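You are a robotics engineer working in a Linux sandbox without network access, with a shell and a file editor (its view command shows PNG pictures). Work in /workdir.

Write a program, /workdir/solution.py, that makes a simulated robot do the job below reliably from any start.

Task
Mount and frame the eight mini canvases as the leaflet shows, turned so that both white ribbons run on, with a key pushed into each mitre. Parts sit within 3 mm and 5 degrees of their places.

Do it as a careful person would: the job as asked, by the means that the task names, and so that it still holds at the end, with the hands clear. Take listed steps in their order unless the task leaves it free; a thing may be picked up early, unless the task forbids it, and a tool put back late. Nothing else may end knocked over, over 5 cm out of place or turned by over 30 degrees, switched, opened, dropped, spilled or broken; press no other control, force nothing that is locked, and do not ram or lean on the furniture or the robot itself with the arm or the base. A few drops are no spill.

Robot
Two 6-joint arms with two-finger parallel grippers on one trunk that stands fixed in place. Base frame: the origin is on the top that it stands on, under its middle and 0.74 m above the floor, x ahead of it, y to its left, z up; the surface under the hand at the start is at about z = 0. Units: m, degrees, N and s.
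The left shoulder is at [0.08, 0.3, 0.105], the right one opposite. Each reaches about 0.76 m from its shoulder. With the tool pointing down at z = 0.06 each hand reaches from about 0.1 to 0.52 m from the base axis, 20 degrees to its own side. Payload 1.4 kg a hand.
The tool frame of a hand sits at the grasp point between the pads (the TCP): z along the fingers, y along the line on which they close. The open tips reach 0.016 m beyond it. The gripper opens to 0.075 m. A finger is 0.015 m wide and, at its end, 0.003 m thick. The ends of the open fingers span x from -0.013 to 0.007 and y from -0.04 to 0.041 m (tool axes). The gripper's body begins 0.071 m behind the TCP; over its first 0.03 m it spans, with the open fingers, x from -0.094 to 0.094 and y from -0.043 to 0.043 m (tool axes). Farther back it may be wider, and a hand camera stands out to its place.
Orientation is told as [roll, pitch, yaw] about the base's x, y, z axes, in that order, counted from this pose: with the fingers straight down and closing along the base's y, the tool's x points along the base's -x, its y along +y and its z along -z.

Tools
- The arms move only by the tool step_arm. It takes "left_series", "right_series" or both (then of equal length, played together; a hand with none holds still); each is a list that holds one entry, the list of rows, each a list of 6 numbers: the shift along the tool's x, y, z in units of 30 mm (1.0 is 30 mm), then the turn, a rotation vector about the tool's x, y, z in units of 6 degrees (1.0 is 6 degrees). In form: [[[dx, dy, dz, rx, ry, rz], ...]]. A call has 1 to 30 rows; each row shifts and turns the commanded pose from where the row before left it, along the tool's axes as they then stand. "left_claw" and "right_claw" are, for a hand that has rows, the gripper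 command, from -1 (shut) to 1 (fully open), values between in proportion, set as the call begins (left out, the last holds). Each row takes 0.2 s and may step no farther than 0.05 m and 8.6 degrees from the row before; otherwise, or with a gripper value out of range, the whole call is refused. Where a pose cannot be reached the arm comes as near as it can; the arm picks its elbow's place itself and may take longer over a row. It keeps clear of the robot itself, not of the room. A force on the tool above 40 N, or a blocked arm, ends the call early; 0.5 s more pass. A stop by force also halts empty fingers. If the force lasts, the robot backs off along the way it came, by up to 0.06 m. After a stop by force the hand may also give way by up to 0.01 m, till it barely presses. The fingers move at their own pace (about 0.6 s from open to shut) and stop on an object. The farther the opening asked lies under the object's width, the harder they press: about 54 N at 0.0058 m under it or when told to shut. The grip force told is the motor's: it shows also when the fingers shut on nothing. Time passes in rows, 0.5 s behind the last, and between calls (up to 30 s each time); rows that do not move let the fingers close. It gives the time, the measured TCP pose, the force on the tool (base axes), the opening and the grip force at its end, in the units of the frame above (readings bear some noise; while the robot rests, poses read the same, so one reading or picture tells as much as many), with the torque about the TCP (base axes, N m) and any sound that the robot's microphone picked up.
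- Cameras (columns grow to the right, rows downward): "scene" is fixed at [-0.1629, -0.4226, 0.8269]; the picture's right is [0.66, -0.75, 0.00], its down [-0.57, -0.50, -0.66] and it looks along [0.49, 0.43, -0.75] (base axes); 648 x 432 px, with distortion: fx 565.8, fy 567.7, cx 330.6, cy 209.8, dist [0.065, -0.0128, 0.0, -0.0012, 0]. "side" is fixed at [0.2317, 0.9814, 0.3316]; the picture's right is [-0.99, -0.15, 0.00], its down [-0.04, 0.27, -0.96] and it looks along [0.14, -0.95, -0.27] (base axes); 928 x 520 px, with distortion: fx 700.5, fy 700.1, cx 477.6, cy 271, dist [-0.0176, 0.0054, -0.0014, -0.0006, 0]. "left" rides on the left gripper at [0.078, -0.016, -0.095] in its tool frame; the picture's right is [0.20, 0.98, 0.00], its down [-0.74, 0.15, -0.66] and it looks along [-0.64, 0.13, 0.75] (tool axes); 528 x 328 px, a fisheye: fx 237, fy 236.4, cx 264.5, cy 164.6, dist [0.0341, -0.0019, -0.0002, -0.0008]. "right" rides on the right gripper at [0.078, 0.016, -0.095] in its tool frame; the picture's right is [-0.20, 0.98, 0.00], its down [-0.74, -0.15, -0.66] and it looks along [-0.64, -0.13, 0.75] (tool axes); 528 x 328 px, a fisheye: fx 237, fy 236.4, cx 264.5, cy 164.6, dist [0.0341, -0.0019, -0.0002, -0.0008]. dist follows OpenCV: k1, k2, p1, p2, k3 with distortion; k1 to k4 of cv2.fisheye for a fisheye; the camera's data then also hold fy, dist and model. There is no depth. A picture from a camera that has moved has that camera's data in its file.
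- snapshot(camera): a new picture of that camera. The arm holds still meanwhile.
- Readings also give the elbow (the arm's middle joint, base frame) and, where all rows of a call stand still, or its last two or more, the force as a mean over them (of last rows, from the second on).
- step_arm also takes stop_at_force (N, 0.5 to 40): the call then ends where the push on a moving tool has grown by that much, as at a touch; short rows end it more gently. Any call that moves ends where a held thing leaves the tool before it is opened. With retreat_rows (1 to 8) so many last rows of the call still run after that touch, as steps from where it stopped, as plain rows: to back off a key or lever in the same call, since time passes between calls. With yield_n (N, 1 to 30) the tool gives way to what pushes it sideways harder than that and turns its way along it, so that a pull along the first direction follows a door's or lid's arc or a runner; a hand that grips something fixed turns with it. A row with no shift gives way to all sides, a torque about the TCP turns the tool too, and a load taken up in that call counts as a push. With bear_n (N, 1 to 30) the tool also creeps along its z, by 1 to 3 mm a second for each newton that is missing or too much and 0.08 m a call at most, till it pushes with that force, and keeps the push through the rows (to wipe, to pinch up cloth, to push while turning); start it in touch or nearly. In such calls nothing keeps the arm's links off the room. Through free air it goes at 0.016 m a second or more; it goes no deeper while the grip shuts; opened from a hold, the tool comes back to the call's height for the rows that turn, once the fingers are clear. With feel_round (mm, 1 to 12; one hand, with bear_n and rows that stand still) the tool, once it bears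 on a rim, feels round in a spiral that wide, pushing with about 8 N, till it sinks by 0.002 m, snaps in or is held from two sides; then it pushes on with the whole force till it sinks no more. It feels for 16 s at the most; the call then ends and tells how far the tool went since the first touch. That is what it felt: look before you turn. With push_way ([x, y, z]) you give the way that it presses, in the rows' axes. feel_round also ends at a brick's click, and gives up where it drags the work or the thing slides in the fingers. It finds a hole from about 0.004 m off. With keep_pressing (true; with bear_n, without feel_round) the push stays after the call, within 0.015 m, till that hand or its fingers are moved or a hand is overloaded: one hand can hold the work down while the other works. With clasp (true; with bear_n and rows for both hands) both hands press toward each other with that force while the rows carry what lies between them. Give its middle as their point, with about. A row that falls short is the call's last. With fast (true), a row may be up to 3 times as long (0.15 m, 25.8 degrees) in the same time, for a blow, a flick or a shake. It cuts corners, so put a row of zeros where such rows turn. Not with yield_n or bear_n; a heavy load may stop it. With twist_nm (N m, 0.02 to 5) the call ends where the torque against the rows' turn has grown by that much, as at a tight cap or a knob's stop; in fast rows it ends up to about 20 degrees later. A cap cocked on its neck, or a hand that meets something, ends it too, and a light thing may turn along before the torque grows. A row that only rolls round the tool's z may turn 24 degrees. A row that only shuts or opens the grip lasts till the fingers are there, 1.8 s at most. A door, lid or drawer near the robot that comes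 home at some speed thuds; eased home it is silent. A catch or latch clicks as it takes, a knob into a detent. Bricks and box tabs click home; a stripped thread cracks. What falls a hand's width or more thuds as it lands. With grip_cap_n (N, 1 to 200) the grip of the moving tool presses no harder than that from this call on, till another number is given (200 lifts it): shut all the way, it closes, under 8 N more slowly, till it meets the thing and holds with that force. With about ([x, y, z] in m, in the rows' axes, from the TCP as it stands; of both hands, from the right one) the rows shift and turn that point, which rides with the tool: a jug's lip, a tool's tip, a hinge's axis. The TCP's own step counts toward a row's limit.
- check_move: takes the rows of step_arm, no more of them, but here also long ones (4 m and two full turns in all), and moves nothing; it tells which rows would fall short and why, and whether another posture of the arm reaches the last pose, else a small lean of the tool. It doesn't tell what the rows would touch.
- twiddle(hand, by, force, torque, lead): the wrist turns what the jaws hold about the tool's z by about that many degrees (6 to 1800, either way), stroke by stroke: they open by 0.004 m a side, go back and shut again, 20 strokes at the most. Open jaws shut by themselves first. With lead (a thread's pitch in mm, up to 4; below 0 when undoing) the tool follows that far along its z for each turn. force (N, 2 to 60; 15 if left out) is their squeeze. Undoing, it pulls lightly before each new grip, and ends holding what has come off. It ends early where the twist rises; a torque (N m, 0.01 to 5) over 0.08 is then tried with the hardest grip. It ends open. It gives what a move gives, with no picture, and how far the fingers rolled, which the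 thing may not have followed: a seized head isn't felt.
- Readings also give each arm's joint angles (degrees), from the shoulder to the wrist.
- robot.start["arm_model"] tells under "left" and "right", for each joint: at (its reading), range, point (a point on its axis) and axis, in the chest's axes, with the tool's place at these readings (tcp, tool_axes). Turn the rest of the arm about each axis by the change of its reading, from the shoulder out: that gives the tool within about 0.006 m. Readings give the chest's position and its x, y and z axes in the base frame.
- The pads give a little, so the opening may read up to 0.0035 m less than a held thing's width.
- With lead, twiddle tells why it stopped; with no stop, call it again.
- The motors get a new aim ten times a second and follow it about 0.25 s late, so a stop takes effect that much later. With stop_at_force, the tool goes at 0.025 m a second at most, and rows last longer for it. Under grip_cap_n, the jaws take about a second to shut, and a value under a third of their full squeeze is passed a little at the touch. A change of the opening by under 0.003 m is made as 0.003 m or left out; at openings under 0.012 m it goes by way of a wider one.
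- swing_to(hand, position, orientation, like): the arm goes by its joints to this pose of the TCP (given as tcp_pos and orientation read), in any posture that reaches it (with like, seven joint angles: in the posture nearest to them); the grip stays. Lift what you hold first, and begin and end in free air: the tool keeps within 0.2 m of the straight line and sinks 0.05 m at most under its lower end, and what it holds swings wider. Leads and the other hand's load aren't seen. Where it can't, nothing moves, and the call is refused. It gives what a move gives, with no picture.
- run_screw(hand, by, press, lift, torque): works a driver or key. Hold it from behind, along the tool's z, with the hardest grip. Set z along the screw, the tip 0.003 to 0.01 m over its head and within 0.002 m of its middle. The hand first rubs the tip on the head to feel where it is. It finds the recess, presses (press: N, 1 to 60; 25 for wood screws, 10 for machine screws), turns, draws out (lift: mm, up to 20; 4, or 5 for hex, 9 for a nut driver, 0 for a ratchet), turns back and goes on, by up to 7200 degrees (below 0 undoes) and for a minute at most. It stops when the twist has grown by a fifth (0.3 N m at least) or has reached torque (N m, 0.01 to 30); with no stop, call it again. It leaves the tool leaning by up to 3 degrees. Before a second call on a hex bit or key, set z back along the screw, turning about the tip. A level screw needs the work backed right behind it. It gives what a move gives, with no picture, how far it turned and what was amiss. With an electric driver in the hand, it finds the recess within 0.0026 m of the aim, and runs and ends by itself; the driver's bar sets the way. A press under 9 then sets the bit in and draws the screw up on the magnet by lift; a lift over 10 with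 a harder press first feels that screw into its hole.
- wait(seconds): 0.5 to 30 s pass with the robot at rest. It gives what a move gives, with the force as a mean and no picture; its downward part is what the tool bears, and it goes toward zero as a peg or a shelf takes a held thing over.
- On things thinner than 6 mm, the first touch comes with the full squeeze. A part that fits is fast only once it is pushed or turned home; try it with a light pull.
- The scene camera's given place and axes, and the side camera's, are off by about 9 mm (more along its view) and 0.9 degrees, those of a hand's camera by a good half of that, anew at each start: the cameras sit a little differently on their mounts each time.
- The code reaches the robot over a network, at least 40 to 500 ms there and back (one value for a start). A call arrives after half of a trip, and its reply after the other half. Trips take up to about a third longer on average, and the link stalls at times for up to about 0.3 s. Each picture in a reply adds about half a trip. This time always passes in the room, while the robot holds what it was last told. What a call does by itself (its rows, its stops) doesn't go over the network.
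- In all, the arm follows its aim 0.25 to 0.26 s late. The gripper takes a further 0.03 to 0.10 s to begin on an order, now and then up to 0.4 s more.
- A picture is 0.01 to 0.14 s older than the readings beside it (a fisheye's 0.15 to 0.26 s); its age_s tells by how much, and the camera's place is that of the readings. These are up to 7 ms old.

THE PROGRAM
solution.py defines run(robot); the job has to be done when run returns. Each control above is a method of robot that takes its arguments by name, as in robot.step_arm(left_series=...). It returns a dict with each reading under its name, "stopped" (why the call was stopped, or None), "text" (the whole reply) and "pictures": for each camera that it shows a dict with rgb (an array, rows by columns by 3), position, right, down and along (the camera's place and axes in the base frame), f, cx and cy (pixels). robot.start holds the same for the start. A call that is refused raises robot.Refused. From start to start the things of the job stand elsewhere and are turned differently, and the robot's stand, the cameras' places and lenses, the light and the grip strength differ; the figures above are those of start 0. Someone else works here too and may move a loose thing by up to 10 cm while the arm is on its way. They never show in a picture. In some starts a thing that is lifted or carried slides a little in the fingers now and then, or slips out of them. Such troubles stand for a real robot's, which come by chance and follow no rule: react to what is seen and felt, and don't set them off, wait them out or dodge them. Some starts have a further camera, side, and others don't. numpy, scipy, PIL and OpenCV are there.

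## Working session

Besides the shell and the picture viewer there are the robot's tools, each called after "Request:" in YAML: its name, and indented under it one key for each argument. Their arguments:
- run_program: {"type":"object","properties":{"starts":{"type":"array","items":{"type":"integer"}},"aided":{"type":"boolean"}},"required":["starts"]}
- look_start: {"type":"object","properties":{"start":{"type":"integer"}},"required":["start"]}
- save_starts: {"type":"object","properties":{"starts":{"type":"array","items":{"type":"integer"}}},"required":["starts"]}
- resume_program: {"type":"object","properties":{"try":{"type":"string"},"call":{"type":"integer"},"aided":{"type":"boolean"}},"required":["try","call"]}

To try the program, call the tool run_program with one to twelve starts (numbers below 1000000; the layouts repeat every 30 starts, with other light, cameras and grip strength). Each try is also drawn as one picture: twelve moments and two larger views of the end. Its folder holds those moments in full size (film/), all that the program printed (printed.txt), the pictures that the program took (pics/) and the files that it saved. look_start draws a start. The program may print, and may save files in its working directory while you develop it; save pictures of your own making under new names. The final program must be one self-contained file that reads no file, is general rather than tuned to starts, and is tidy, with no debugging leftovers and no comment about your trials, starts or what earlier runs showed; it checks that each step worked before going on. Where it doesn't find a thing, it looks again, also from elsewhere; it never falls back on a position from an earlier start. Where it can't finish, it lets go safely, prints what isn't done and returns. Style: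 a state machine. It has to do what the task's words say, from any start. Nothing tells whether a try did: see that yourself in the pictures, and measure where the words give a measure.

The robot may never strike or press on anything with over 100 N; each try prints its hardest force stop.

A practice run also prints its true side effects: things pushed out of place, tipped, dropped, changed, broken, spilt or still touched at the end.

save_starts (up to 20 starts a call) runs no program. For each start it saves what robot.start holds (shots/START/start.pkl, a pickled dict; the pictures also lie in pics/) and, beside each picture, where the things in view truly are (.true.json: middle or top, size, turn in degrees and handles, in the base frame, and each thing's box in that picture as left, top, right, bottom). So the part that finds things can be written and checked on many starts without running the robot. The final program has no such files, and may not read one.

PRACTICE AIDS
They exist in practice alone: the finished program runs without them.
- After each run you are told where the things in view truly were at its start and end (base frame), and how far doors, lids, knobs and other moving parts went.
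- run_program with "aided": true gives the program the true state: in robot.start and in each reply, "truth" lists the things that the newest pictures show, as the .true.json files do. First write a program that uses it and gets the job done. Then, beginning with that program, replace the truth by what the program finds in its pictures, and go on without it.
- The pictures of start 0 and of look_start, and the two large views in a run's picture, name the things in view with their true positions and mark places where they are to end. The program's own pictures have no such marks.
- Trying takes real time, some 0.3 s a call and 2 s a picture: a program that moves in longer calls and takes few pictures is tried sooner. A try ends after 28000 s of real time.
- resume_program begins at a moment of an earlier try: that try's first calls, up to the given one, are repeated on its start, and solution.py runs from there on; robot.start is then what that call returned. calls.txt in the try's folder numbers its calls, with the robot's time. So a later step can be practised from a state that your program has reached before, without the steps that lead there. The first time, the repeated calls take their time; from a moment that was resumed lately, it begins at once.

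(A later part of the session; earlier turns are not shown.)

```bash
cd /workdir; cat src/l_job.py
```

```text
# --------------------------------------------------------------------------------------
# The job, as a state machine: each state is a method that returns the next one
# --------------------------------------------------------------------------------------

# How a part goes in: the height over its seat at which it may first touch, how closely it is aimed, how far the
# shoulder then dips it, the height under which it has entered, and how far outside its seat it is aimed.
Entry = collections.namedtuple("Entry", "touch tolerance depth entered wide")
ENTRIES = {"canvas": Entry(0.0083, 0.0006, 0.0045, 0.0065, 0), "key": Entry(0.010, 0.0003, 0.0045, 0.0082, 0),
           "first bar": Entry(0.017, 0.0006, 0.006, 0.0148, 0), "last bar": Entry(0.020, 0.0007, 0.008, 0.0148, 0.0017)}
AIM_OFFSETS = np.array([(0, 0), (0, 0), (0, 0.7), (0, -0.7), (0.6, 0), (-0.6, 0)]) * MM
AIM_HEIGHT = 0.0045
BOARD_PLAY = spread((0.4, 0.4, 0), (0, 0, 0.08))  # how far a push may shift the board in its jig
SEAT_PLAY = spread((0.12, 0.12, 0.02), (0.01, 0.01, 0.04))  # and a part on its seat
FULL_SQUEEZE, LIGHT_SQUEEZE = 200, 12  # a key that is not held by its ends would be squeezed out
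EASY = 1.5  # the cost of a carry beyond which a detour is weighed
HARD = 2.5  # and beyond which awkward grips are
MOST_SETBACKS, MOST_TROUBLES, MOST_STATES = 20, 60, 2000


class Job:
    """`part` is the part being dealt with, `carry` the plan for it and `stage` the kind of part whose turn it is."""

    def __init__(self, robot):
        self.scene = Scene(robot)
        self.survey = self.part = self.carry = None
        self.stage, self.looks_left, self.misses, self.troubles = "canvas", 14, 0, 0
        self.dropped = set()

    def run(self):
        state = self.wake
        for _ in range(MOST_STATES):
            try:
                state = state()
            except Exception as trouble:  # whatever cuts a step short, the job goes on from where things stand
                print(f"The step '{state.__name__}' was cut short: {trouble!r}")
                self.troubles += 1
                state = self.recover if self.troubles < MOST_TROUBLES else None
            if state is None:
                break
        self.finish()

    @property
    def arm(self):
        return self.carry.arm

    # Getting to know the room

    def wake(self):
        scene = self.scene
        for arm in scene.arms:
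            mounted = scene.find_mount(arm, Picture(scene.robot.start["pictures"][arm.name]))
            arm.resume()
            park(scene, arm)
            if not mounted:
                arm.set_fingers(FULL_OPENING)
                scene.find_mount(arm, scene.snapshot(arm))
        self.survey = Survey(scene)
        return self.find_board

    def find_board(self):
        scene, survey = self.scene, self.survey
        for looks in range(24):
            if looks % 8 == 0:
                survey.want(np.array([0.33, 0]), 0.25)
            arm = survey.move_on(scene.arms)
            view = View(scene, arm, scene.snapshot(arm))
            T, score = view.guess_board()
            if score > 0.4 and scene.place_board(arm, view.picture, T, least=0.82 - 0.006 * looks):
                return self.calibrate
            survey.note(view)
            if score > 0.45:
                survey.want(T[:3, 3], 0.1)
        return None

    def calibrate(self):
        """Each hand looks at the board, which ties the arms' true poses to it."""
        for arm in sorted(self.scene.arms, key=lambda arm: -abs(arm.q - PARKED).max()):
            for _ in range(3):
                self.survey.wanted[:] = 0
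                self.survey.want(self.scene.board.pose[:3, 3], 0.1)
                if self.scene.board in self.take_in(self.survey.move_on([arm])):
                    break
        self.survey.want(self.scene.board.pose[:3, 3], 0.35)
        return self.search

    def search(self):
        if not self.looks_left or all(part.pose is not None for part in self.scene.parts):
            return self.choose
        self.looks_left -= 1
        self.take_in(self.survey.move_on(self.scene.arms))
        return self.search

    def take_in(self, arm, doubted=()):
        """Takes a picture, forgets the parts that are not where they were, and finds unknown ones.

        Gives the parts that the picture confirms. Those that are `doubted` are checked more closely.
        """
        scene, picture = self.scene, self.scene.snapshot(arm)
        for part, leeway in doubted:
            scene.recheck(arm, picture, part, leeway)
        seen = set(scene.observe(arm, picture, scene.nearby(arm, 0.3)))
        view = View(scene, arm, picture)
        for part, _ in doubted:
            if scene.seat_under(part, 8, 10) is None and not Finder(view, part).agrees():
                seen.discard(part)
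            elif part not in seen:
                seen.update(scene.observe(arm, picture, [part], least=0.25))
        for part in scene.nearby(arm, 0.3)[1:]:
            part.absences = 0 if part in seen else part.absences + Finder(view, part).is_gone()
            if part.absences > (0 if part.seat is None else 2):
                self.lose(part)
        for part in reversed(scene.parts):
            if part.pose is None and Finder(view, part).find(part in self.dropped):
                seen.add(part)
            if part in seen and part.material == "bar":
                Finder(view, part).orient_bar(part in self.dropped)
        self.survey.note(view)
        self.survey.note_leaflet(view)
        return seen

    def lose(self, part, fallen=False):
        """Forgets where a part is, and calls for a search round its last place.

        One that has fallen may be mistaken for others of its kind, or may have knocked them over.
        """
        self.survey.want(self.scene.board.pose[:3, 3], 0.35, 0.02)
        self.survey.want(part.place()[:3, 3], 0.08)
        if fallen or part.seat is not None or part.setbacks > 1:
            self.dropped.update(other for other in self.scene.parts if other.name == part.name)
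        if part.holder:
            part.holder.load = None
        part.pose = part.holder = part.seat = None
        part.absences = 0
        part.question()
        self.looks_left = 8

    # Deciding what to do next

    def plan(self, part, detour=False):
        """The easiest carry for a part: to a seat or, where that is hard or a detour is asked for, to a free spot."""
        spots = functools.cache(lambda: self.survey.free_spots(part))
        for awkward in (False, True):
            planner = Planner(self.scene, part, self.scene.free_seats(part), awkward)
            carry = planner.direct()
            if detour or carry.cost > EASY + part.detours:
                staged = planner.by_way_of(*spots())
                carry = staged if detour or staged.cost + part.detours < carry.cost else carry
            if part.holder or carry.cost < HARD - 0.5 * part.setbacks:
                break
        return carry

    def rank(self, part):
        """What lies on other things is first, then what is easiest."""
        cost = Planner(self.scene, part, self.scene.free_seats(part)).direct().cost
        return lies_flat(part.pose) or part.setbacks > 5, cost + part.setbacks

    def choose(self):
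        """Keeps to the leaflet's order: canvases, then bars, then keys."""
        todo = [part for part in self.scene.parts if part.seat is None]
        if not todo or todo[0].kind != self.stage:
            return self.inspect
        todo = [part for part in todo if part.kind == self.stage and part.setbacks < MOST_SETBACKS]
        if not todo:
            return None
        missing = [part for part in todo if part.pose is None and part in self.dropped and part.setbacks < 4]
        known = [part for part in todo if part.pose is not None and not missing]
        for self.part in sorted(known, key=self.rank):
            if self.part.looks and self.part.votes < 0.9:
                return self.examine
            self.carry = self.plan(self.part)
            if np.isfinite(self.carry.cost):
                return self.approach
        for self.part in [part for part in known if part.setbacks > 2 and lies_flat(part.pose)]:
            self.carry = Planner(self.scene, self.part, []).dragging()
            if np.isfinite(self.carry.cost):
                return self.drag
        for part in missing or todo:
            part.setbacks += 3
            if part.pose is not None:
                self.lose(part)
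            elif part.setbacks > 3:
                self.dropped.add(part)
        self.survey.want(self.scene.board.pose[:3, 3], 0.45, 0.3)
        self.looks_left = 12
        return self.search

    def examine(self):
        """Looks at one end of a bar, to tell how it lies."""
        part = self.part
        part.looks -= 1
        self.survey.wanted[:] = 0
        self.survey.want(apply(part.pose, ((-1) ** part.looks * (part.size[0] - 0.015), 0, 0)), 0.02)
        self.take_in(self.survey.move_on(self.scene.arms))
        return self.search if part.pose is None else self.choose

    # Taking a part

    def grip_pose(self):
        return self.part.pose @ self.carry.grip

    def leeway(self, opening):
        """How far the hand may stray on its way down before it meets the part, or something else."""
        q = self.arm.joints(pick_poses(self.grip_pose()))
        outside = -1 if np.isnan(q).any() else Room(self.scene, self.arm, [self.part]).gaps(q, opening).min()
        return min(outside, (opening - grip_width(self.part, self.carry.grip)) / 2 - 0.001)

    def grip_error(self):
        return to_vector(inv(self.grip_pose()) @ self.arm.tool())

    def approach(self):
        """Goes over the part and makes sure that it is still there."""
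        scene, arm, part, planned = self.scene, self.arm, self.part, self.part.pose
        park(scene, scene.other(arm))
        arm.resume()
        opening = max(grip_width(part, self.carry.grip) + np.array(PICK_GAPS),
                      key=lambda opening: self.leeway(opening) + 0.1 * opening)
        travel(scene, arm, arm.joints(pick_poses(self.grip_pose())[0]), opening)
        if arm.opening < opening - 0.001:  # the fingers leave out small changes
            arm.set_fingers(opening + 0.004)
            arm.set_fingers(opening)
        scene.belief.loosen(part, FALLEN / 9 if planned[2, 3] > 0.002 else lying(1, 1))
        if part not in self.take_in(arm, [(part, lying(6, 0.8 / part.size[0] ** 0.7))]):
            part.setbacks += 1
            if part.pose is not None:
                self.lose(part)
            return self.search
        part.seat = scene.seat_under(part, 1.5, 2)
        if part.seat is not None:
            return self.choose
        change = to_vector(inv(planned) @ part.pose)
        if max(np.linalg.norm(change[:3]) / 0.012, np.linalg.norm(change[3:]) / (8 * DEG)) > 1 \
                or self.leeway(opening) < TIGHT_GAP / 2:
            part.setbacks += 1
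            return self.choose
        return self.descend

    def descend(self):
        """Brings the open fingers round the part. Where there is little room, they are first centred just over it."""
        scene, arm, part = self.scene, self.arm, self.part
        for _ in range(3 * (self.leeway(arm.opening) < 0.0055)):
            arm.glide(self.grip_pose() @ shift(z=-0.02), 0.4)
            look(scene, arm)
            if abs(self.grip_error()[1]) < 0.0012:
                break
        _, near, there = pick_poses(self.grip_pose())
        arm.follow(np.vstack([arm.line(near), arm.line(there, near)]), 0.4)
        tolerance = np.array((2, 3, 1.5) if part.kind == "key" else (3, 3, 2)) * MM
        for tries in range(4):
            scene.belief.loosen(part, lying(0.5, 0.5))
            if part not in self.take_in(arm, [(part, lying(3, 0.4 / part.size[0] ** 0.7))]):
                break
            error = self.grip_error()
            if (abs(error[:3]) < tolerance * (1 + tries * (0.3 if self.carry.seat is None else 0.1))).all():
                return self.grip
            if np.linalg.norm(error[3:]) > 25 * DEG:
                break
            arm.glide(self.grip_pose() @ shift(*-0.3 * error[:3]), 0.25, free=False)
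        part.setbacks += 1
        self.rise(arm)
        return self.search

    def grip(self):
        arm, part = self.arm, self.part
        opening = arm.opening
        most = grip_width(part, self.carry.grip)
        least = most if is_square(part, self.carry.grip) else 0.55 * min(most, 2 * part.size[1])
        arm.shut(LIGHT_SQUEEZE if part.kind == "key" and not is_square(part, self.carry.grip) else FULL_SQUEEZE)
        if not least - 0.0025 < arm.opening + PAD_GIVE < most + 0.0025:
            arm.set_fingers(opening)
            self.rise(arm)
            self.scene.belief.loosen(part, lying(4, 4))
            part.setbacks += 1
            return self.choose
        attach(arm, part)
        self.misses = 0
        return self.lift

    def drag(self):
        """Draws a part that no grip can reach into the open, with the shut fingers bearing on its top."""
        scene, arm, part, bearing = self.scene, self.arm, self.part, shift(z=-0.007)
        park(scene, scene.other(arm))
        arm.resume()
        travel(scene, arm, arm.joints(pick_poses(self.grip_pose())[0]), 0)
        look(scene, arm)
        arm.glide(pick_poses(self.grip_pose())[1], 0.4)
        if part in look(scene, arm):
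            for T in (part.pose, self.carry.goal):
                arm.glide(bearing @ T @ self.carry.grip, 0.25, free=False)
        self.rise(arm)
        part.setbacks += 1
        self.lose(part)
        return self.search

    def rise(self, arm, height=0.05):
        """Goes straight up or, where the arm is too short for that, back along the fingers."""
        try:
            arm.glide(shift(z=height) @ arm.tool(), 0.4, free=False)
        except NoWay:
            arm.glide(arm.tool() @ shift(z=-height), 0.4, free=False)

    def lift(self):
        if self.carry.seat is not None and miss(self.part, self.seat_error()) < 0.002:
            return self.ease_in
        self.rise(self.arm)
        look(self.scene, self.arm)
        return self.bring

    # Bringing it to its place

    def bring(self):
        """Carries the part over its goal, planned anew for the way it sits in the fingers."""
        scene, part = self.scene, self.part
        arm, carry = part.holder, self.plan(part, detour=self.misses >= len(AIM_OFFSETS))
        if not np.isfinite(carry.cost):
            part.setbacks += 1
            self.put_down(arm)
            return self.search
        self.carry, held = carry, part.pose
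        travel(scene, arm, arm.joints(place_poses(carry.goal @ inv(held))[0]))
        look(scene, arm)
        if np.linalg.norm(to_vector(inv(held) @ part.pose) / np.repeat((0.003, 4 * DEG), 3)) > 1:
            return self.bring
        return self.set_down if carry.seat is None else self.aim

    def set_down(self):
        """Leaves the part on a free spot, to be taken again with a better grip or by the other hand.

        One that is tilted there tips over its lowest edge once the fingers are drawn back.
        """
        arm, part, goal = self.arm, self.part, self.carry.goal
        near, there = (shift(z=z - SPOT_HEIGHT) @ goal @ inv(part.pose) for z in (0.012, -0.0015))
        arm.follow(np.vstack([arm.line(near), arm.line(there, near)]), 0.3, free=False)
        T, way, (_, half, height) = part.place(), int(np.sign(goal[2, 1].round(3))) * (part.roll > 0), part.size
        self.let_go(arm)
        T = flat(*apply(T, (0, -way * half, 0))[:2], np.arctan2(T[1, 0], T[0, 0])) @ shift(y=-way * height / 2)
        part.lay(part.roll + way)
        part.assume(T, lying(4, 2))
        part.detours = 0 if way else part.detours + 1
        part.setbacks += part.detours > 2
        if way:
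            part.question(2 * (part.roll % 2))
            arm.glide(arm.tool() @ shift(z=-0.03), 0.2, free=False)
        self.rise(arm)
        if self.misses >= len(AIM_OFFSETS) or way and part.colour:  # how it lies has to be seen anew
            self.lose(part, fallen=True)
        self.take_in(arm)
        return self.search if part.pose is None else self.choose

    def let_go(self, arm):
        part, opening = arm.load, arm.finger_gap() + RELEASE_GAP
        detach(arm, spread(0.5, 0.5))
        arm.set_fingers(opening)
        return part

    def put_down(self, arm):
        """Lowers a part that can go nowhere till it rests on what is under it."""
        part = arm.load
        points = np.vstack(skin(part.shape, 150)[:2])
        T = resting(part.place()[None].copy(), points, Room(self.scene, arm).low)[0]
        with contextlib.suppress(Interrupted):
            arm.glide(T @ inv(part.pose), 0.3, free=False)
        if arm.load:
            self.let_go(arm)
            self.lose(part, fallen=True)
        self.rise(arm)

    # Putting it on

    def seat_pose(self, part, seat):
        """Where a seat is. A key's goes with the two bars that form its slot."""
        T = self.scene.board.pose @ seat
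        bars = [bar for bar in self.scene.parts if part.kind == "key" and bar.material == "bar"
                and bar.seat is not None and box_distance(T[None, :3, 3], [bar.box()])[0] < 0.01]
        shifts = [to_vector(inv(T) @ bar.pose @ inv(bar.seat) @ seat) for bar in bars]
        return T @ from_vector(np.mean(shifts, 0)) if bars else T

    def seat_error(self):
        return to_vector(inv(self.seat_pose(self.part, self.carry.seat)) @ self.part.place())

    def entry(self):
        """A bar that goes between others has to pass their mitres before it gets to its dowels."""
        if self.part.material != "bar":
            return ENTRIES[self.part.kind]
        placed = {bar.kind for bar in self.scene.parts if bar.material == "bar" and bar.seat is not None}
        return ENTRIES["last bar" if placed - {self.part.kind} else "first bar"]

    def has_entered(self):
        """Goes by the highest corner, less what the pictures leave unsure of the tilt."""
        error = self.seat_error()
        return error[2] + max(abs(error[[4, 3]]) @ self.part.size[:2] - 0.001, 0) < self.entry().entered

    def aim(self):
        """Holds the part just over its seat, corrects by sight till it would land right, and dips it."""
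        arm, part, entry = self.arm, self.part, self.entry()
        offset = shift(*AIM_OFFSETS[self.misses] + (0, entry.wide), entry.touch)

        def target():
            return self.seat_pose(part, self.carry.seat) @ offset

        way_down = arm.line(target() @ shift(z=0.016) @ inv(part.pose))
        arm.follow(np.vstack([way_down, above(arm, target(), AIM_HEIGHT)]), 0.25)
        arm.resume()
        for nudges in range(10):
            look(self.scene, arm)
            error, rates, angle = landing(arm, target())
            height = (inv(target()) @ part.place())[2, 3]
            if miss(part, error) < entry.tolerance * (1 + nudges / 10) or nudges == 9:
                break
            change = best_nudge(part, error, rates)
            change[1] = -0.3 * DEG * (height < 0.002)
            arm.nudge(change)
        dip(arm, angle * (height + entry.depth) / height if height > 0.001 else DEG)
        look(self.scene, arm, YIELD)
        return self.ease_in

    def push(self, goal):
        """Drives the part toward a pose in its seat's axes, and looks where it has got to."""
        scene, part = self.scene, self.part
        self.arm.glide(self.seat_pose(part, self.carry.seat) @ goal @ inv(part.pose), 0.15, free=False)
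        placed = [other for other in scene.parts if other.seat is not None]
        scene.belief.jolt([scene.board] + placed, BOARD_PLAY)
        for other in placed:
            scene.belief.loosen(other, SEAT_PLAY)
        look(scene, self.arm, YIELD)

    def ease_in(self):
        """Pushes gently till the part has entered. One that was aimed wide first slides inward over its dowels."""
        for inward, down in [(0.0035, 0.004)] * (self.entry().wide > 0) + [(0, 0.009)]:
            if not self.has_entered():
                self.push(shift(y=-inward, z=self.seat_error()[2] - down))
        return self.press if self.has_entered() else self.withdraw

    def press(self):
        """Pushes the part home. A bar that jams is let go, since pulling it out would lift the board."""
        for pushes in range(4):
            self.push(shift(z=-0.003 * (pushes + 1)))
            if self.seat_error()[2] < 0.0012 + 0.0004 * pushes:
                return self.release
            if not self.has_entered():
                return self.withdraw
        return self.release if self.part.material == "bar" and self.part.setbacks < 4 else self.withdraw

    def withdraw(self):
        """Lifts a part that does not go in, to be aimed anew."""
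        arm, part, entry = self.arm, self.part, self.entry()
        if part.kind == "key" and self.seat_error()[2] > 0.6 * entry.touch:
            correct_distance(part, entry.touch - 0.3 * MM - self.seat_error()[2])
        self.misses += 1
        self.rise(arm, entry.touch + 0.008 - self.seat_error()[2])
        if self.misses % 3:
            return self.aim
        part.setbacks += 1
        self.rise(arm, 0.025)
        return self.bring

    def release(self):
        arm, part = self.arm, self.part
        self.let_go(arm)
        part.seat = self.carry.seat
        self.rise(arm, PLACE_HOVER)
        self.check_seats(arm, [part])
        return self.search if part.pose is None else self.choose

    # Checking

    def check_seats(self, arm, parts):
        """Gives the parts that a look confirms. One that is seen off its seat twice running has to be done again."""
        scene = self.scene
        seen = self.take_in(arm, [(part, spread(2, 0.25 / part.size[0] ** 0.7)) for part in parts])
        for part in [part for part in parts if part in seen and part.seat is not None]:
            part.doubts = (scene.seat_under(part, 2.5, 4) is None) * (part.doubts + 1)
            if part.doubts == 1:
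                part.assume(scene.board.pose @ part.seat, spread(0.5, 0.5), scene.board)
                seen.discard(part)
            elif part.doubts:
                part.seat, part.doubts = None, 0
                part.setbacks += 2
        return seen

    def inspect(self):
        """After each stage, all that has been put on is looked over."""
        scene = self.scene
        unseen = {part for part in scene.parts if part.seat is not None}
        for looks in range(6):
            if unseen and (looks < 4 or any(part.doubts for part in unseen)):
                self.survey.wanted[:] = 0
                for part in unseen:
                    self.survey.want(part.pose[:3, 3], 0.03)
                unseen -= self.check_seats(self.survey.move_on(scene.arms), unseen)
                unseen = {part for part in unseen if part.seat is not None}
        todo = [part for part in scene.parts if part.seat is None]
        if not todo:
            return None
        self.stage = todo[0].kind
        return self.choose

    # When a move has been cut short

    def recover(self):
        """Finds out whether the part is still held, gets the hand clear, and goes on from there."""
        scene = self.scene
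        for arm in scene.arms:
            arm.resume()
        if self.survey is None or scene.board.pose is None:
            return self.find_board if self.survey else self.wake
        if self.part:
            self.part.setbacks += 1
            self.misses += 1
        for arm in scene.arms:
            if arm.has_dropped():
                self.lose(arm.load, fallen=True)
            if arm.tool()[2, 3] < 0.07:
                with contextlib.suppress(Interrupted):
                    self.rise(arm, 0.04)
            if arm.load and arm.load.setbacks < MOST_SETBACKS:
                return self.bring
            if arm.load:
                self.put_down(arm)
        return self.search

    def finish(self):
        for arm in self.scene.arms:
            with contextlib.suppress(Interrupted):
                if arm.load:
                    self.put_down(arm)
                park(self.scene, arm)
        left = [part.name for part in self.scene.parts if part.seat is None]
        print("Not done: " + ", ".join(left) if left else "All canvases, bars and keys are in place.")


def run(robot):
    Job(robot).run()
```

```bash
cd /workdir; cat src/d_shapes.py src/g_scene.py
```

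```text
# --------------------------------------------------------------------------------------
# The kit and the hand as solid models. A part's origin is the middle of its underside
# --------------------------------------------------------------------------------------

BOARD_HALF, BOARD_TOP = (0.095, 0.160), 0.014
JIG_HALF, JIG_TOP, CLEAT_TOP, CLEAT_WIDTH = (0.1063, 0.1712), 0.0053, 0.0126, 0.0098
PLINTH_HALF, PLINTH_TOP, BLOCK_HALF, BLOCK_TOP = 0.021, 0.0223, 0.0161, 0.0293
DOWEL_RADIUS, DOWEL_TOP = 0.004, 0.031
BLOCK_PITCH = 0.065
BLOCKS = BLOCK_PITCH * np.array(list(itertools.product((0.5, -0.5), (1.5, 0.5, -0.5, -1.5))))
DOWELS = [(a * x, b * y) for x, y in ((0.0825, 0.090), (0.035, 0.1475)) for a in (1, -1) for b in (1, -1)]
FRAME_HALF = (0.0825, 0.1475)  # to the bars' middle lines
BAR_MITRE = {"long bar": 0.147, "short bar": 0.082}  # from a bar's middle to that of a mitre
BAR_HALF_WIDTH, BAR_HEIGHT, MITRE_GAP, HOLE_RADIUS = 0.01292, 0.01985, 0.00013, 0.00456
BAR_HALF_LENGTH = {"long bar": 0.160, "short bar": 0.095}
BAR_HOLE = {"long bar": 0.090, "short bar": 0.035}
SLOT_INSET = 0.00405  # from the middle of a mitre toward the frame's inside
SLOT_HALF, SLOT_WAIST, SLOT_FLOOR = (0.0122, 0.0070), 0.0037, 0.010
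CANVAS_HALF, CANVAS_HEIGHT, CANVAS_SEAT = 0.0248, 0.0154, 0.022
KEY_HALF, KEY_WAIST, KEY_HEIGHT = (0.01187, 0.0064), 0.0035, 0.0178

# The leaflet leans back behind the board (board's axes). Where it stands along that plane has to be seen.
LEAFLET_PLANE, LEAFLET_HALF, LEAFLET_LENGTH = shift(0.227) @ turn(1, 30 * DEG), 0.21, 0.306
LEAFLET_PLACES = np.arange(-0.15, 0.1, 0.004)

# The leaflet's picture, seen from the robot: the far row, then the near one, from left to right.
# With each colour, how far its ribbon runs off the canvas's x axis at one edge, the middle and the other edge (mm).
RIBBONS = {"purple": (-17, -6, 8), "blue": (15, 15, 11), "teal": (2, -12, -16), "green": (-15, -7, 7),
           "pink": (-15, -10, 3), "red": (13, 14, 13), "orange": (4, -10, -15), "yellow": (-14, -4, 10)}
COLOURS = list(RIBBONS)

# Cross-sections of a finger: height, front edge, back edge, inner face, outer face (tool axes).
FINGER = np.array([(16, 7, -4.4, 0.2, 2.76), (6.2, 6.9, -13.5, 0.06, 4.57), (-11, 7, -28.8, 0.94, 7.56),
                   (-43, 7, -58, 2.96, 20.9), (-64, 7, -62, 3.5, 24)]) * MM
FINGER_TIP = 0.016
FULL_OPENING = 0.075


def seats(kind, colour=None):
    """The places, in the board's axes, that such a part may take."""
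    if kind == "canvas":
        return [flat(*BLOCKS[COLOURS.index(colour)], -90 * DEG, CANVAS_SEAT)]
    if kind == "long bar":
        return [flat(a * FRAME_HALF[0], 0, -a * 90 * DEG, BOARD_TOP) for a in (1, -1)]
    if kind == "short bar":
        return [flat(0, b * FRAME_HALF[1], (1 - b) * 90 * DEG, BOARD_TOP) for b in (1, -1)]
    x, y = np.add(FRAME_HALF, (BAR_MITRE["short bar"], BAR_MITRE["long bar"])) / 2 - SLOT_INSET * np.sqrt(0.5)
    return [flat(a * x, b * y, -a * b * 45 * DEG + flip, BOARD_TOP + SLOT_FLOOR)
            for a in (1, -1) for b in (1, -1) for flip in (0, np.pi)]


@functools.cache
def board_shape():
    shape = Shape()
    shape.prism(rectangle(*BOARD_HALF), JIG_TOP, BOARD_TOP, "board")
    shape.ring(rectangle(*BOARD_HALF), BOARD_TOP, 8 * MM)
    for x, y in BLOCKS:
        shape.prism(rectangle(PLINTH_HALF, PLINTH_HALF, x, y), BOARD_TOP, PLINTH_TOP, "board", 14 * MM)
        shape.prism(rectangle(BLOCK_HALF, BLOCK_HALF, x, y), PLINTH_TOP, BLOCK_TOP, "pale", 8 * MM)
    for x, y in DOWELS:
        shape.prism(circle(DOWEL_RADIUS, x, y), BOARD_TOP, DOWEL_TOP - MM, "dowel")
        shape.ring(circle(DOWEL_RADIUS, x, y), BOARD_TOP, 5 * MM)
        shape.uprights(circle(DOWEL_RADIUS, x, y), BOARD_TOP, DOWEL_TOP - MM, 5 * MM)
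    shape.prism(rectangle(*JIG_HALF), 0, JIG_TOP, "pale", 30 * MM)
    half = CLEAT_WIDTH / 2
    for a in (1, -1):
        for cleat in (rectangle(half, 0.120, a * (JIG_HALF[0] - half)),
                      rectangle(0.060, half, 0, a * (JIG_HALF[1] - half))):
            shape.prism(cleat, JIG_TOP, CLEAT_TOP, "pale")
            shape.ring(cleat, CLEAT_TOP, 25 * MM)
    return shape


@functools.cache
def bar_shape(kind):
    """A mitred bar along x, with its outer edge at +y, two holes and half a slot in each mitre."""
    shape, width = Shape(), BAR_HALF_WIDTH
    along, inward = unit(np.array([1.0, 1.0])), unit(np.array([-1.0, 1.0]))
    middle = np.array([BAR_MITRE[kind], 0])
    face, slot = middle + MITRE_GAP * inward, middle - SLOT_INSET * along
    neck, back = slot + MITRE_GAP * inward, slot + SLOT_HALF[0] * inward
    end = np.array([(face[0] - face[1] - width, -width), neck - SLOT_WAIST * along, back - SLOT_HALF[1] * along,
                    back + SLOT_HALF[1] * along, neck + SLOT_WAIST * along, (face[0] - face[1] + width, width)])
    plain = end[2, 0]
    shape.prism(rectangle(plain, width), 0, BAR_HEIGHT, "bar")
    for sign in (1, -1):
        for piece in ([(plain, -width), *end[:3]], [end[2], end[3], (end[3, 0], width), (plain, width)],
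                      [*end[3:], (end[3, 0], width)]):
            shape.prism(np.array(piece) * (sign, 1), 0, BAR_HEIGHT, "bar")
        shape.prism(end[1:5] * (sign, 1), 0, SLOT_FLOOR, "bar")
        corners = end * (sign, 1)
        for a, b in itertools.pairwise(corners):
            shape.edge((*a, BAR_HEIGHT), (*b, BAR_HEIGHT), 2 * MM)
        shape.edge((*corners[0], 0), (*corners[-1], 0), 4 * MM)
        shape.uprights(corners[[0, -1]], 0, BAR_HEIGHT, 4 * MM)
        hole = circle(HOLE_RADIUS, sign * BAR_HOLE[kind])
        shape.prism(hole, -0.01 * MM, BAR_HEIGHT + 0.01 * MM, "hole")
        for z in (0, BAR_HEIGHT):
            shape.ring(hole, z, 5 * MM)
    for (x, y), z in itertools.product(end[[0, -1]], (0, BAR_HEIGHT)):
        shape.edge((-x, y, z), (x, y, z), 6 * MM)
    shape.landmarks = np.flatnonzero(np.hypot(abs(shape.points[:, 0]) - BAR_HOLE[kind], shape.points[:, 1]) < 0.006)
    return shape


@functools.cache
def canvas_shape(colour):
    shape = Shape()
    shape.prism(rectangle(CANVAS_HALF, CANVAS_HALF), 0, CANVAS_HEIGHT, colour, 4 * MM)
    shape.prism(rectangle(CANVAS_HALF, CANVAS_HALF), -0.01 * MM, 0, "pale")
    return shape


@functools.cache
def key_shape():
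    shape, (x, y) = Shape(), KEY_HALF
    outline = np.array([(x, y), (0, KEY_WAIST), (-x, y), (-x, -y), (0, -KEY_WAIST), (x, -y)])
    shape.prism(outline[[0, 1, 4, 5]], 0, KEY_HEIGHT, "key")
    shape.prism(outline[1:5], 0, KEY_HEIGHT, "key")
    shape.ring(outline, 0, 2.5 * MM)
    shape.ring(outline, KEY_HEIGHT, 2.5 * MM)
    shape.uprights(outline, 0, KEY_HEIGHT, 3 * MM)
    return shape


@functools.cache
def part_model(kind, colour, roll):
    """A part that has rolled about its length by so many quarter turns.

    Gives its shape, its size (half length, half width, height), and where its upright axes have gone.
    """
    if kind == "canvas":
        shape, (x, y, height) = canvas_shape(colour), (CANVAS_HALF, CANVAS_HALF, CANVAS_HEIGHT)
    elif kind == "key":
        shape, (x, y, height) = key_shape(), (*KEY_HALF, KEY_HEIGHT)
    else:
        shape, (x, y, height) = bar_shape(kind), (BAR_HALF_LENGTH[kind], BAR_HALF_WIDTH, BAR_HEIGHT)
    size = (x, height / 2, 2 * y) if roll % 2 else (x, y, height)
    axes = shift(z=size[2] / 2) @ turn(0, roll * np.pi / 2) @ shift(z=-height / 2)
    return shape.moved(axes), size, axes


@functools.cache
def shade_shape():
    """The floor of a slot, as it looks under a key."""
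    shape = Shape()
    shape.prism(rectangle(0.016, 0.012), 0, 0.2 * MM, "shade")
    return shape


@functools.cache
def hand_shape(opening):
    shape = Shape()
    for sign in (1, -1):
        levels = np.array([[(front, inner, z), (front, outer, z), (back, outer, z), (back, inner, z)]
                           for z, front, back, inner, outer in FINGER])
        levels = (levels + (0, opening / 2, 0)) * (1, sign, 1)
        for lower, upper in itertools.pairwise(levels):
            shape.solid(np.vstack([lower, upper]), "finger")
        for level, corner in itertools.product(range(3), (0, 1, 3)):
            shape.edge(levels[level, corner], levels[level + 1, corner], 3 * MM if level else 2 * MM)
        shape.edge(levels[0, 0], levels[0, 1], 0.7 * MM)
    shape.solid(list(itertools.product((-0.094, 0.009), (-0.065, 0.065), (-0.058, -0.075))), "finger")
    return shape


# --------------------------------------------------------------------------------------
# The scene: the board and the parts, followed with the hand cameras
# --------------------------------------------------------------------------------------

ON_TABLE = spread((0, 0, 0.2), (0.08, 0.08, 0))
MODEL_ERROR = spread(0.07, 0.05)


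def lying(shift_mm, turn_deg):
    """The covariance of a thing that lies on the table."""
    return ON_TABLE + spread((shift_mm, shift_mm, 0), (0, 0, turn_deg))


def sight_line(part):
    """The direction from a held part to the hand's camera, in the part's axes."""
    return unit(apply(inv(part.pose), part.holder.mount[:3, 3]) - (0, 0, part.size[2] / 2))


def model_error(body):
    """The size that a key seems to have changes too much with the light to tell its distance better than the grip."""
    distance = np.r_[0.005 * sight_line(body), 0, 0, 0] if body.holder and body.kind == "key" else np.zeros(6)
    return MODEL_ERROR + np.outer(distance, distance)


class Part(Body):
    """`seat` is its place in the board's axes, from the time that it has been put there.

    `roll` tells by how many quarter turns it lies off upright. Its shape, size and pose go by the face that is down.
    """

    def __init__(self, belief, kind, colour=None):
        super().__init__(belief)
        self.kind, self.colour, self.seat = kind, colour, None
        self.material = colour or kind.split()[-1]
        self.name = f"{colour} canvas" if colour else kind
        self.setbacks = self.detours = self.absences = self.doubts = 0
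        self.lay(0)
        self.question()

    def question(self, votes=0):
        """A bar's ends have to be looked at till enough `votes` confirm how it lies, or no `looks` are left."""
        self.votes, self.looks = votes, 4 * (self.material == "bar")

    def lay(self, roll):
        self.roll = roll % (2 if self.kind == "key" else 4)
        self.shape, self.size, self.upright_axes = part_model(self.kind, self.colour, self.roll)

    def turn_over(self):
        """Takes a bar to lie just as it does, but with its slots in the opposite face."""
        self.lay(2 - self.roll)
        self.turn_round(-self.votes)

    def turn_round(self, votes=0):
        """Takes a bar to lie where it does, but end for end."""
        self.pose, self.seat, self.votes = self.pose @ turn(2, np.pi), None, votes
        rates = np.eye(len(self.belief.covariance))[self.block]
        self.belief.derive(self, carry_over(turn(2, np.pi)) @ rates)

    def box(self, T=None):
        x, y, height = self.size
        return (self.place() if T is None else T) @ shift(z=height / 2), (x, y, height / 2)


class Scene:
    def __init__(self, robot):
        self.robot, self.belief = robot, Belief()
        self.arms = [Arm(robot, name, self.belief) for name in ("left", "right")]
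        self.board = Body(self.belief, board_shape())
        self.leaflet_places = LEAFLET_PLACES
        self.parts = [Part(self.belief, "canvas", colour) for colour in COLOURS]
        self.parts += [Part(self.belief, kind) for kind in ["long bar"] * 2 + ["short bar"] * 2 + ["key"] * 4]

    def other(self, arm):
        return self.arms[arm is self.arms[0]]

    def known(self):
        return [body for body in [self.board] + self.parts if body.pose is not None]

    def free_seats(self, part):
        """The seats that no other part has been put on or lies on."""
        board = self.board.pose
        taken = [(other.pose if other.seat is None else board @ other.seat)[:3, 3] for other in self.parts
                 if other.name == part.name and other is not part and other.pose is not None]
        return [seat for seat in seats(part.kind, part.colour)
                if all(np.linalg.norm((board @ seat)[:3, 3] - p) > 0.015 for p in taken)]

    def seat_under(self, part, shift_mm, turn_deg):
        """The seat that a part lies on, give or take so much, or None."""
        for seat in () if part.roll else self.free_seats(part):
            error = to_vector(inv(self.board.pose @ seat) @ part.pose)
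            if np.linalg.norm(error[:3]) < shift_mm * MM and np.linalg.norm(error[3:]) < turn_deg * DEG:
                return seat
        return None

    def snapshot(self, arm):
        picture = Picture(self.robot.snapshot(camera=arm.name)["pictures"][arm.name])
        picture.pose = arm.camera()
        return picture

    def find_mount(self, arm, picture):
        """Finds how the camera sits on the hand from the outline of the open fingers."""
        picture.pose = arm.nominal_mount
        lever = carry_over(arm.nominal_mount)
        fit = Fit(picture, [(hand_shape(FULL_OPENING), np.eye(4))], lever @ spread((3, 3, 6), 0.35) @ lever.T)
        if fit.shares[0] > 0.6:
            arm.mount = inv(fit.pose()) @ arm.nominal_mount
        return fit.shares[0] > 0.6

    def place_board(self, arm, picture, T, least):
        """Tells whether the picture shows the board near T. Its blocks repeat, so T may be a place or two off."""
        def fitted(guess):
            self.board.assume(guess, lying(15, 4))
            _, fit = self.match(arm, picture, [self.board])
            return fit.shares[0], flat(*fit.pose()[:2, 3], yaw_of(fit.pose()))

        for _ in range(2):
            steps = BLOCK_PITCH * np.array([(0, 0), (1, 0), (-1, 0), (0, 1), (0, -1)])
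            _, T = max((fitted(T @ shift(*step)) for step in steps), key=lambda fit: fit[0])
        self.board.assume(T, lying(15, 4))
        if not self.observe(arm, picture, [self.board], least):
            self.board.pose = None
        return self.board.pose is not None

    def hiding(self, arm, but=()):
        """What may hide things from this arm's camera."""
        things = [(hand_shape(round(arm.finger_gap(), 4)), arm.tool())]
        things += [(shade_shape(), T) for T in self.shaded_slots(arm)]
        return things + [(body.shape, body.place()) for body in self.known() if body not in but]

    def shaded_slots(self, arm):
        """The floors of the slots that this arm holds a key close over."""
        if not arm.load or arm.load.kind != "key":
            return []
        return [T for T in self.board.pose @ seats("key")[::2] if np.linalg.norm((arm.load.place() - T)[:3, 3]) < 0.025]

    def match(self, arm, picture, bodies):
        picture.pose = arm.camera()
        rates = np.vstack([motion_rates(body, body.place()) - motion_rates(arm, body.place()) for body in bodies])
        covariance = rates @ self.belief.covariance @ rates.T + block_diag(*map(model_error, bodies))
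        return rates, Fit(picture, [(body.shape, body.place()) for body in bodies], covariance,
                          self.hiding(arm, bodies))

    def observe(self, arm, picture, bodies, least=0.45):
        """Corrects the belief with those of the bodies that the picture shows, and returns them."""
        bodies, settled = list(bodies), False
        while bodies:
            rates, fit = self.match(arm, picture, bodies)
            shown = [body for body, share, count in zip(bodies, fit.shares, fit.counts) if share > least and count > 7]
            if not shown:
                break
            if len(shown) < len(fit.outlines):
                bodies = shown
                continue
            settled = settled or abs(fit.motion.reshape(-1, 6) / np.repeat((2 * MM, DEG), 3)).max() < 1
            self.belief.update(rates, fit, firm=settled)
            if settled:
                return shown
            settled = True
        return []

    def recheck(self, arm, picture, part, leeway):
        """Tells whether the part has plainly moved, by no more than the leeway; the belief then goes with it."""
        _, tight = self.match(arm, picture, [part])
        loose = Fit(picture, tight.bodies, tight.covariance + leeway, tight.others)
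        doubt = tight.covariance + np.linalg.solve(loose.covariance @ loose.information + np.eye(6), loose.covariance)
        surprise = loose.motion @ np.linalg.solve(doubt, loose.motion)
        moved = surprise > 30 and loose.counts[0] > 12 and loose.shares[0] > max(0.55, tight.shares[0] - 0.02)
        if moved:
            part.correct(loose.motion)
            self.belief.loosen(part, leeway / 4)
        return moved

    def nearby(self, arm, reach=0.24):
        """The known things near a hand's camera."""
        camera = arm.camera()[:3, 3]
        near = [part for part in self.parts if part.pose is not None
                and box_distance(camera[None], [part.box()])[0] < reach]
        return [self.board] + near


def box_distance(points, boxes):
    """How far each point is from the nearest of the (pose, half sizes) boxes."""
    frames, halves = np.array([T for T, _ in boxes]), np.array([half for _, half in boxes])
    local = points @ frames[:, :3, :3] - frames[:, None, :3, 3] @ frames[:, :3, :3]
    beyond = abs(local) - halves[:, None]
    return (np.sqrt((np.maximum(beyond, 0) ** 2).sum(-1)) + np.minimum(beyond.max(-1), 0)).min(0)
```

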